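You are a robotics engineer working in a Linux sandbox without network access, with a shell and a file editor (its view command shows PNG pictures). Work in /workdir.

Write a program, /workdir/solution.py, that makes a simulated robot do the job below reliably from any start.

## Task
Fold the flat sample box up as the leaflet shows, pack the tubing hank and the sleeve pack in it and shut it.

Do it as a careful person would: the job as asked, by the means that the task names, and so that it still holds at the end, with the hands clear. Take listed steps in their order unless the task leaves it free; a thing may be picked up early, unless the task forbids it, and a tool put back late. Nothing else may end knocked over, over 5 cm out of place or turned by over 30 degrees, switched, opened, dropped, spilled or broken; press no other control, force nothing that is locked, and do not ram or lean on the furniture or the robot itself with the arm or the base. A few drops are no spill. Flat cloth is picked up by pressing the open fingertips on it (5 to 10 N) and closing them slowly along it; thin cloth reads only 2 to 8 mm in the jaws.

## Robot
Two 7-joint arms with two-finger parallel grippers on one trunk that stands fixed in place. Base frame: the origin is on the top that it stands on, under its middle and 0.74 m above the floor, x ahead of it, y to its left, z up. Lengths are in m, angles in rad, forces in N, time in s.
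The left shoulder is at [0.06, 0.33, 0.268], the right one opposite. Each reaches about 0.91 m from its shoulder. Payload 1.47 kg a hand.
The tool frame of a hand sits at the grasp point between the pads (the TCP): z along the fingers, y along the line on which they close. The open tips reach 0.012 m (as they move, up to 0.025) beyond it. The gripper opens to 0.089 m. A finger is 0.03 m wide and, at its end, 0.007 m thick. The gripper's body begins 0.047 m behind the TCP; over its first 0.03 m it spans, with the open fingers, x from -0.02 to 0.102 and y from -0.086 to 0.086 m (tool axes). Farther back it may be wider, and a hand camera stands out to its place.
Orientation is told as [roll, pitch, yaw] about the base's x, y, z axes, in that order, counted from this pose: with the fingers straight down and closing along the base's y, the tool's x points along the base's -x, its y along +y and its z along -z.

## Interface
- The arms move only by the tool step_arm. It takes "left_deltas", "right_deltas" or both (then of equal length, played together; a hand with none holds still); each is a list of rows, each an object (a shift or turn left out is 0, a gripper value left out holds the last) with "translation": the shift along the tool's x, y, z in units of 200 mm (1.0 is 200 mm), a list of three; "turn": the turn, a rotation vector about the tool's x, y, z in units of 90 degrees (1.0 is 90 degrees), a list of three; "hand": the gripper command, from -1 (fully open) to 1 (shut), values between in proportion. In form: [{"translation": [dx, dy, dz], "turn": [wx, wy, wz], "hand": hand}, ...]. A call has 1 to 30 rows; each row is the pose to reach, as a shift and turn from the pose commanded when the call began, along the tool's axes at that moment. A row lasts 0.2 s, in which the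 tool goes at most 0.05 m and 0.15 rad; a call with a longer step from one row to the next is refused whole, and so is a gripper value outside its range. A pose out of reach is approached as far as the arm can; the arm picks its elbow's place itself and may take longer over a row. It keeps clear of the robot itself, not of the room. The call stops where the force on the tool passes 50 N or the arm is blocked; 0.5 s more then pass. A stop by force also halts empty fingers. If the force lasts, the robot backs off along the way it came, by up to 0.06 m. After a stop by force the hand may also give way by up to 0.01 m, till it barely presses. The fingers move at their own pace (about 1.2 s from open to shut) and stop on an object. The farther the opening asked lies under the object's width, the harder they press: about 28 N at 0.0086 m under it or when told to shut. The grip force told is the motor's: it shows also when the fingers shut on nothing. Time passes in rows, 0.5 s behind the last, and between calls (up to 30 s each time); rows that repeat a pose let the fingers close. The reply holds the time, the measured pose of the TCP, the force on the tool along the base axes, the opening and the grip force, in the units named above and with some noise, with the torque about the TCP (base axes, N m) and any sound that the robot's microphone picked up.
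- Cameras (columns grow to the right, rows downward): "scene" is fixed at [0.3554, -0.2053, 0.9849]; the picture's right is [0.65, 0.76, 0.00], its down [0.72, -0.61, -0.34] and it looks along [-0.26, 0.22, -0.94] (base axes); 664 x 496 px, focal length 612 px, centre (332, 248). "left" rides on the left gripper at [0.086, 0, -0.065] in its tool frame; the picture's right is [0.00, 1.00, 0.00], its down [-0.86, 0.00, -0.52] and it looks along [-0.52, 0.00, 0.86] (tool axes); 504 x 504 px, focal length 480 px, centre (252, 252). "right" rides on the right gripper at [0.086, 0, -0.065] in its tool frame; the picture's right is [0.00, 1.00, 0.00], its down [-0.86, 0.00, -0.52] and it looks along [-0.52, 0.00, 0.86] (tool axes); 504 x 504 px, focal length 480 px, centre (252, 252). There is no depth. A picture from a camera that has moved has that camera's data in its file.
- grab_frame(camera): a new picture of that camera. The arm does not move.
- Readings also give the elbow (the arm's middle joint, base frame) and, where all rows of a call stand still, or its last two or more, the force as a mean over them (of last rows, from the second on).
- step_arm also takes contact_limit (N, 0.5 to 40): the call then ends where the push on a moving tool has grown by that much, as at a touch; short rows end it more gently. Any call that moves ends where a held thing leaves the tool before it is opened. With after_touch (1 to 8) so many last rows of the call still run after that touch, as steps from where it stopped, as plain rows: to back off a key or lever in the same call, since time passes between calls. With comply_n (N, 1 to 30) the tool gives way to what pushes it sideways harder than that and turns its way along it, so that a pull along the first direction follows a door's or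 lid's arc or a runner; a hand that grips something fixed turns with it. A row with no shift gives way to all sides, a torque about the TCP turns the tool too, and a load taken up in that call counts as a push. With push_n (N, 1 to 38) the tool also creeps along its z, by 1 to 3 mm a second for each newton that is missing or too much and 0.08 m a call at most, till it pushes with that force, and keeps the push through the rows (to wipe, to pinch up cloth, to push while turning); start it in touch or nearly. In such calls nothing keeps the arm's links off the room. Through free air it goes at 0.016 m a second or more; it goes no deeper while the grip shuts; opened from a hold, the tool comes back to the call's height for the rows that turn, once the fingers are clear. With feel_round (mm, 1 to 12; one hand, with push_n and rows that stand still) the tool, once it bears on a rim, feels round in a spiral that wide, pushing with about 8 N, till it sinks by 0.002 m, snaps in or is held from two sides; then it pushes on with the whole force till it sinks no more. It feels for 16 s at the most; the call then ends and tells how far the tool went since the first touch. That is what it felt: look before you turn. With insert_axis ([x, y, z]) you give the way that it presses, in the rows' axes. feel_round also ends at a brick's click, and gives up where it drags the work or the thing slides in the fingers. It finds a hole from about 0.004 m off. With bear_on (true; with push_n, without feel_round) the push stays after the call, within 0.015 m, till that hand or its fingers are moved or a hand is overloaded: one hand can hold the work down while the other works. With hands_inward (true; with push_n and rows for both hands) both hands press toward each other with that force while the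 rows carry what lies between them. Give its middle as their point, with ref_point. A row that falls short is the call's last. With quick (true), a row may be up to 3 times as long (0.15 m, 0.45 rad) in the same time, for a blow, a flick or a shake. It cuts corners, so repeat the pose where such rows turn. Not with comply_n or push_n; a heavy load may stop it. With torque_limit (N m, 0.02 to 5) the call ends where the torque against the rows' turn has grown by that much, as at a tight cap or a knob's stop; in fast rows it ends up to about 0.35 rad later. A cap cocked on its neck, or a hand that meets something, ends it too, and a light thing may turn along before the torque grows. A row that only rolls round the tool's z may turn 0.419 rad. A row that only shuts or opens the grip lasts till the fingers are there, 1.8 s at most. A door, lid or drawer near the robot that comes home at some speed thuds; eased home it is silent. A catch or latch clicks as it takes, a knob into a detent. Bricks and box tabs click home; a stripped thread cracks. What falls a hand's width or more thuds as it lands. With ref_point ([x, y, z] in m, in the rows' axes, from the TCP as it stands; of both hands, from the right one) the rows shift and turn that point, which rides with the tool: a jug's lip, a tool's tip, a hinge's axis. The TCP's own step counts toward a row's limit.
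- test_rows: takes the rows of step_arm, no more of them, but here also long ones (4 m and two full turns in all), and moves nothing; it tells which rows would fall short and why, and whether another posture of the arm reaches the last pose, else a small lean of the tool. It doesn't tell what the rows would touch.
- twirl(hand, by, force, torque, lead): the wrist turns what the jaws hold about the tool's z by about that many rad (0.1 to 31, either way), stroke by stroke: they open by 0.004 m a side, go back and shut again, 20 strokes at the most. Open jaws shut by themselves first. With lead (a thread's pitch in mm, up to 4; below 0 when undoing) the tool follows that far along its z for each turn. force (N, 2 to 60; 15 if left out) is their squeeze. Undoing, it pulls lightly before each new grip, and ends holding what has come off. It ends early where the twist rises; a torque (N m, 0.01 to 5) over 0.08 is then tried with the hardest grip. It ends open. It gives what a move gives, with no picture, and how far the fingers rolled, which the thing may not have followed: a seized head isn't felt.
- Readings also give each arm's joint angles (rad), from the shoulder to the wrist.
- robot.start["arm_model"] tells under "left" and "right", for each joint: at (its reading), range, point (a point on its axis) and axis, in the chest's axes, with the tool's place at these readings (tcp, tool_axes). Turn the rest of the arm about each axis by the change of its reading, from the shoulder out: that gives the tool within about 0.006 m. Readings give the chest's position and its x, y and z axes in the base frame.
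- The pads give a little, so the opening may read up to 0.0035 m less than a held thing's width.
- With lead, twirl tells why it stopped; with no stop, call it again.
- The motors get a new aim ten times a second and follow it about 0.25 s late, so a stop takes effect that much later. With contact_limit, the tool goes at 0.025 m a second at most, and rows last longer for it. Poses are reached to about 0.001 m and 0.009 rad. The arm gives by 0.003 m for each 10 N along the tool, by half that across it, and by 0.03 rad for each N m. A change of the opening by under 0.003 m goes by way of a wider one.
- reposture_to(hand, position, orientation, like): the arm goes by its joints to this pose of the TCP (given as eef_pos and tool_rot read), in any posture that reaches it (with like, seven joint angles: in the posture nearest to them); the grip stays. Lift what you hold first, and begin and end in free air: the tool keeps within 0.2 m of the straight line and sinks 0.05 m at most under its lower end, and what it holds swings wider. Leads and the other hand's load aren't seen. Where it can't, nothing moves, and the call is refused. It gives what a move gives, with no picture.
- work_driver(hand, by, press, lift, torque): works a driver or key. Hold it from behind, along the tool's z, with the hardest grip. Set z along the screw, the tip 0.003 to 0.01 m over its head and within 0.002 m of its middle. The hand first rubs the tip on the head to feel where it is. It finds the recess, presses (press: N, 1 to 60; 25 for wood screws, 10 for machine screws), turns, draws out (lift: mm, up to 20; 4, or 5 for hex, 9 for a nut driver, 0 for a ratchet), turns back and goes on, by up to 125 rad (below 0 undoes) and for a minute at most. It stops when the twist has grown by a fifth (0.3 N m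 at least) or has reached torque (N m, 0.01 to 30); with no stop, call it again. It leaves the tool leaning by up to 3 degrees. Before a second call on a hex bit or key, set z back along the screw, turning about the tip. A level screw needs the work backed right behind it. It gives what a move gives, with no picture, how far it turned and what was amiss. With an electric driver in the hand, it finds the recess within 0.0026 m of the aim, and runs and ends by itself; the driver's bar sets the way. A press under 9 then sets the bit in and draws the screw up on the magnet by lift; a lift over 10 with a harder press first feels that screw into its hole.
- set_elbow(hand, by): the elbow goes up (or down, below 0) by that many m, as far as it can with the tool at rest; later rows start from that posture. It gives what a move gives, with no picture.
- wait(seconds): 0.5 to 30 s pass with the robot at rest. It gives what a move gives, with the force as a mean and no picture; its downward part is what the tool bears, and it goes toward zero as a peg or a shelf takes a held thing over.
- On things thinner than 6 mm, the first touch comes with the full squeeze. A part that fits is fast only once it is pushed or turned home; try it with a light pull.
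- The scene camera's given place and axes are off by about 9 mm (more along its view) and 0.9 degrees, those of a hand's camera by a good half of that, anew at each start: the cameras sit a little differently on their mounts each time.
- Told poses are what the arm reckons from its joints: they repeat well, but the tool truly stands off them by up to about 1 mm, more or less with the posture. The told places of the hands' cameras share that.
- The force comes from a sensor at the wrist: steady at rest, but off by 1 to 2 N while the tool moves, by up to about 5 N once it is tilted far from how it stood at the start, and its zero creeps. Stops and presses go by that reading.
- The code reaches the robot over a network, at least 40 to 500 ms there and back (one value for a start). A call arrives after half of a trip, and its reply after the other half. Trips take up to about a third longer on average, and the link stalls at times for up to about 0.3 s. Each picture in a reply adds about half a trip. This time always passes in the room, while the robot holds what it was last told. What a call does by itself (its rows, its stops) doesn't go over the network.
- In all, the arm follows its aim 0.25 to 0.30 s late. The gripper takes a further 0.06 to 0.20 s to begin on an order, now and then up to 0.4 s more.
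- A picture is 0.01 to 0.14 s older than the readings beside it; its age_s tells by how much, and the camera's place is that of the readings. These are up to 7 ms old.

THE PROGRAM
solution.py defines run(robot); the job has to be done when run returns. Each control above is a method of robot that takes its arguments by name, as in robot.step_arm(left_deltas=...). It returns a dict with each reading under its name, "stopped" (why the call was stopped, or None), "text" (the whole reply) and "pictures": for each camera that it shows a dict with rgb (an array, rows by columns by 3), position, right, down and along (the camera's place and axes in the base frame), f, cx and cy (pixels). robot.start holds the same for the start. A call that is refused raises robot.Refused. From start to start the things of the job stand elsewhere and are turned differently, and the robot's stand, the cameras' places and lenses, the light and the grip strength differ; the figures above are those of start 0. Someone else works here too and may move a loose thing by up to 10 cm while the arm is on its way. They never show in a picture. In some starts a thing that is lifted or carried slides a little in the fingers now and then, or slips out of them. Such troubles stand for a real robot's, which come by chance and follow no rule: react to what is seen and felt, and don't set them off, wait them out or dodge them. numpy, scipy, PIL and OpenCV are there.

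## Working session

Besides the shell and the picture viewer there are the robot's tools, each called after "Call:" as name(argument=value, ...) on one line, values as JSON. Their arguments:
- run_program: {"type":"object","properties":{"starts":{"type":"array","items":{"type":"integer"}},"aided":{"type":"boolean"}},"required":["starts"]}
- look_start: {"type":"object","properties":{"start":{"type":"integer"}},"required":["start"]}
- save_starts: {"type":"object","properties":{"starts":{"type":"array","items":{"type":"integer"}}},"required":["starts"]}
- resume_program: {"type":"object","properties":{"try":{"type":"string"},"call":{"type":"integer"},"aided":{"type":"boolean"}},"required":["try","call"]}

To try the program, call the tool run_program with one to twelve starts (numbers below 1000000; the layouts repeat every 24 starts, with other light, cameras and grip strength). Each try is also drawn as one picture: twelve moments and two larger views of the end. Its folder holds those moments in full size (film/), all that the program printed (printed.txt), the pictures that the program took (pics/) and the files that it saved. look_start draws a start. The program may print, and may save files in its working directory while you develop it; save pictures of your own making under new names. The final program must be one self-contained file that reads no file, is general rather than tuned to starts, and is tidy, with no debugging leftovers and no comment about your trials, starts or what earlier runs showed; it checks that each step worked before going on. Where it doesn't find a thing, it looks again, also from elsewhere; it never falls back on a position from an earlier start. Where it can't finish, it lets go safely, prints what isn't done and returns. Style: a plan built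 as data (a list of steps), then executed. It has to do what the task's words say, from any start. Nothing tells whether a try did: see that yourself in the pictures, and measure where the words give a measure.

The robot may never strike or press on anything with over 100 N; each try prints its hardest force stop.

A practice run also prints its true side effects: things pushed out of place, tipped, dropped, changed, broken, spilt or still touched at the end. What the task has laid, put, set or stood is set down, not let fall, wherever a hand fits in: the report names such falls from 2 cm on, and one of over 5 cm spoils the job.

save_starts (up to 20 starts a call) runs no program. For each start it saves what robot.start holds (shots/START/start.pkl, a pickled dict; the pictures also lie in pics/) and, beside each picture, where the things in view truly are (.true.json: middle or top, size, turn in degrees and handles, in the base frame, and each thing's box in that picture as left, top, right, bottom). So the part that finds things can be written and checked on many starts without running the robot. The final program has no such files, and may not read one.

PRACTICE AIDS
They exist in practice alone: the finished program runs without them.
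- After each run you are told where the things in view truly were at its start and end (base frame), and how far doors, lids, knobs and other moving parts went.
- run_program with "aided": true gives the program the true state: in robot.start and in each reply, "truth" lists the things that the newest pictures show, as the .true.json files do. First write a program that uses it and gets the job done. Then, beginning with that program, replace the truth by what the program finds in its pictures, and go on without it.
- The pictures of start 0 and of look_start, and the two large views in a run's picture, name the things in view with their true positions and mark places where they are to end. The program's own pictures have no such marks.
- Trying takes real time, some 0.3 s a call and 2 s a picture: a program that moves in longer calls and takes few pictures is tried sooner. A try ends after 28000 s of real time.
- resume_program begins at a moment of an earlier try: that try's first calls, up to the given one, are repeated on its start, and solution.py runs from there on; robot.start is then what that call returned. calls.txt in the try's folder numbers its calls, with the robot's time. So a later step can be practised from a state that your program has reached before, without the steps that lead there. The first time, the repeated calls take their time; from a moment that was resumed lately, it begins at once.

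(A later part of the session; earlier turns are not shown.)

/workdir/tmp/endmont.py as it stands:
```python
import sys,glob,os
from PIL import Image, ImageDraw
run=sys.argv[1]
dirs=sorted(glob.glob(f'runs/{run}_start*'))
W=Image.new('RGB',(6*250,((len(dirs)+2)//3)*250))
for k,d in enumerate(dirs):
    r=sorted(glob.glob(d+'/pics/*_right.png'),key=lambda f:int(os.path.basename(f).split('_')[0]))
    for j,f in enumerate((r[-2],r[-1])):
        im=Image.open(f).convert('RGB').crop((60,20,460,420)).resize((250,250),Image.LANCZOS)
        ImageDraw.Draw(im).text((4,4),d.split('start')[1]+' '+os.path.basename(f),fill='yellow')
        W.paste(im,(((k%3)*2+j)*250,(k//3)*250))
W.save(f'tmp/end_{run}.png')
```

```bash
cd /workdir; python3 tmp/endmont.py 098; python3 -c "
from PIL import Image; i=Image.open('tmp/end_098.png'); i.resize((1200,800)).save('tmp/end_098s.png')"; for p in "slid off the edge" "did not go down" "pack slid" "hank slid" "did not get" "no longer where" "slipped out" "fell short" "folded, packed and shut"; do echo "$p: $(grep -l "$p" runs/09[78]_start*/printed.txt | wc -l)"; done; cmp solution.py tmp/final_C.py && cmp solution.py runs/098_start179/solution.py && echo "same file"; grep -c "DEV\|truth\|open(" solution.py
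```

```text
slid off the edge: 20
did not go down: 12
pack slid: 3
hank slid: 1
did not get: 1
no longer where: 1
slipped out: 0
fell short: 0
folded, packed and shut: 24
same file
0
```

View /workdir/tmp/end_098s.png

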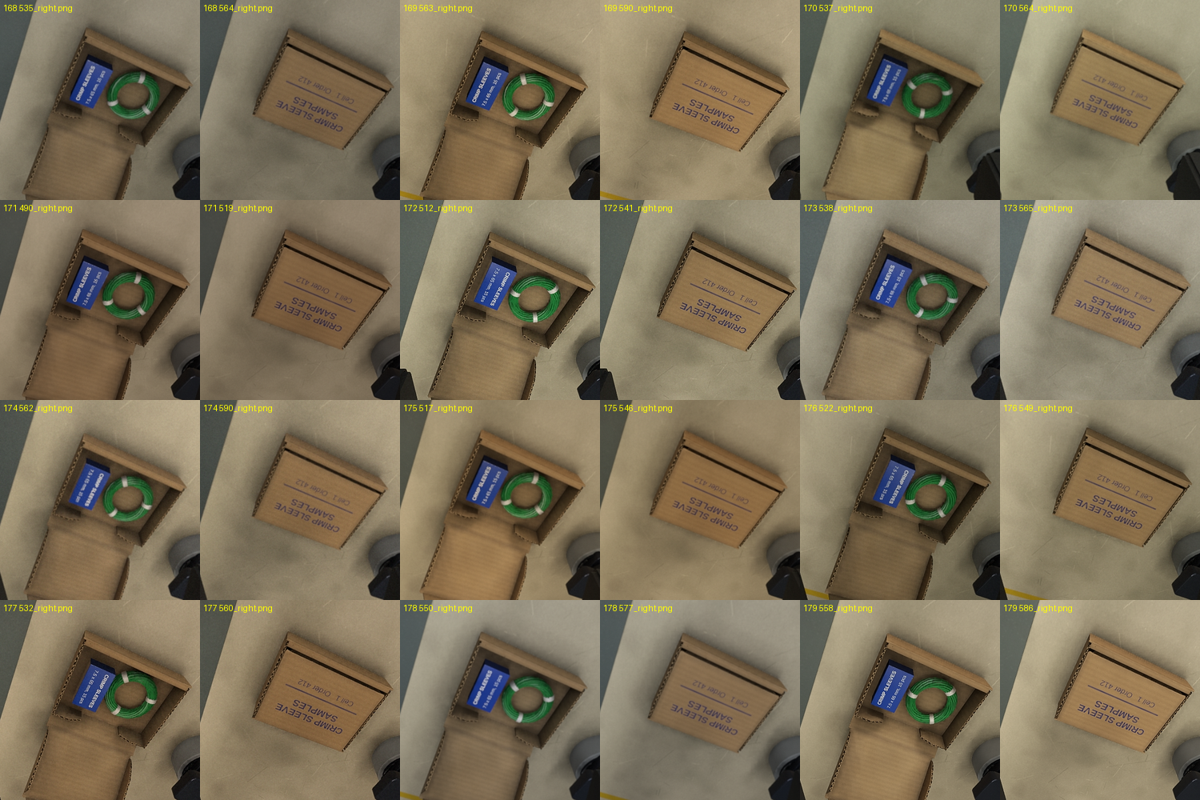

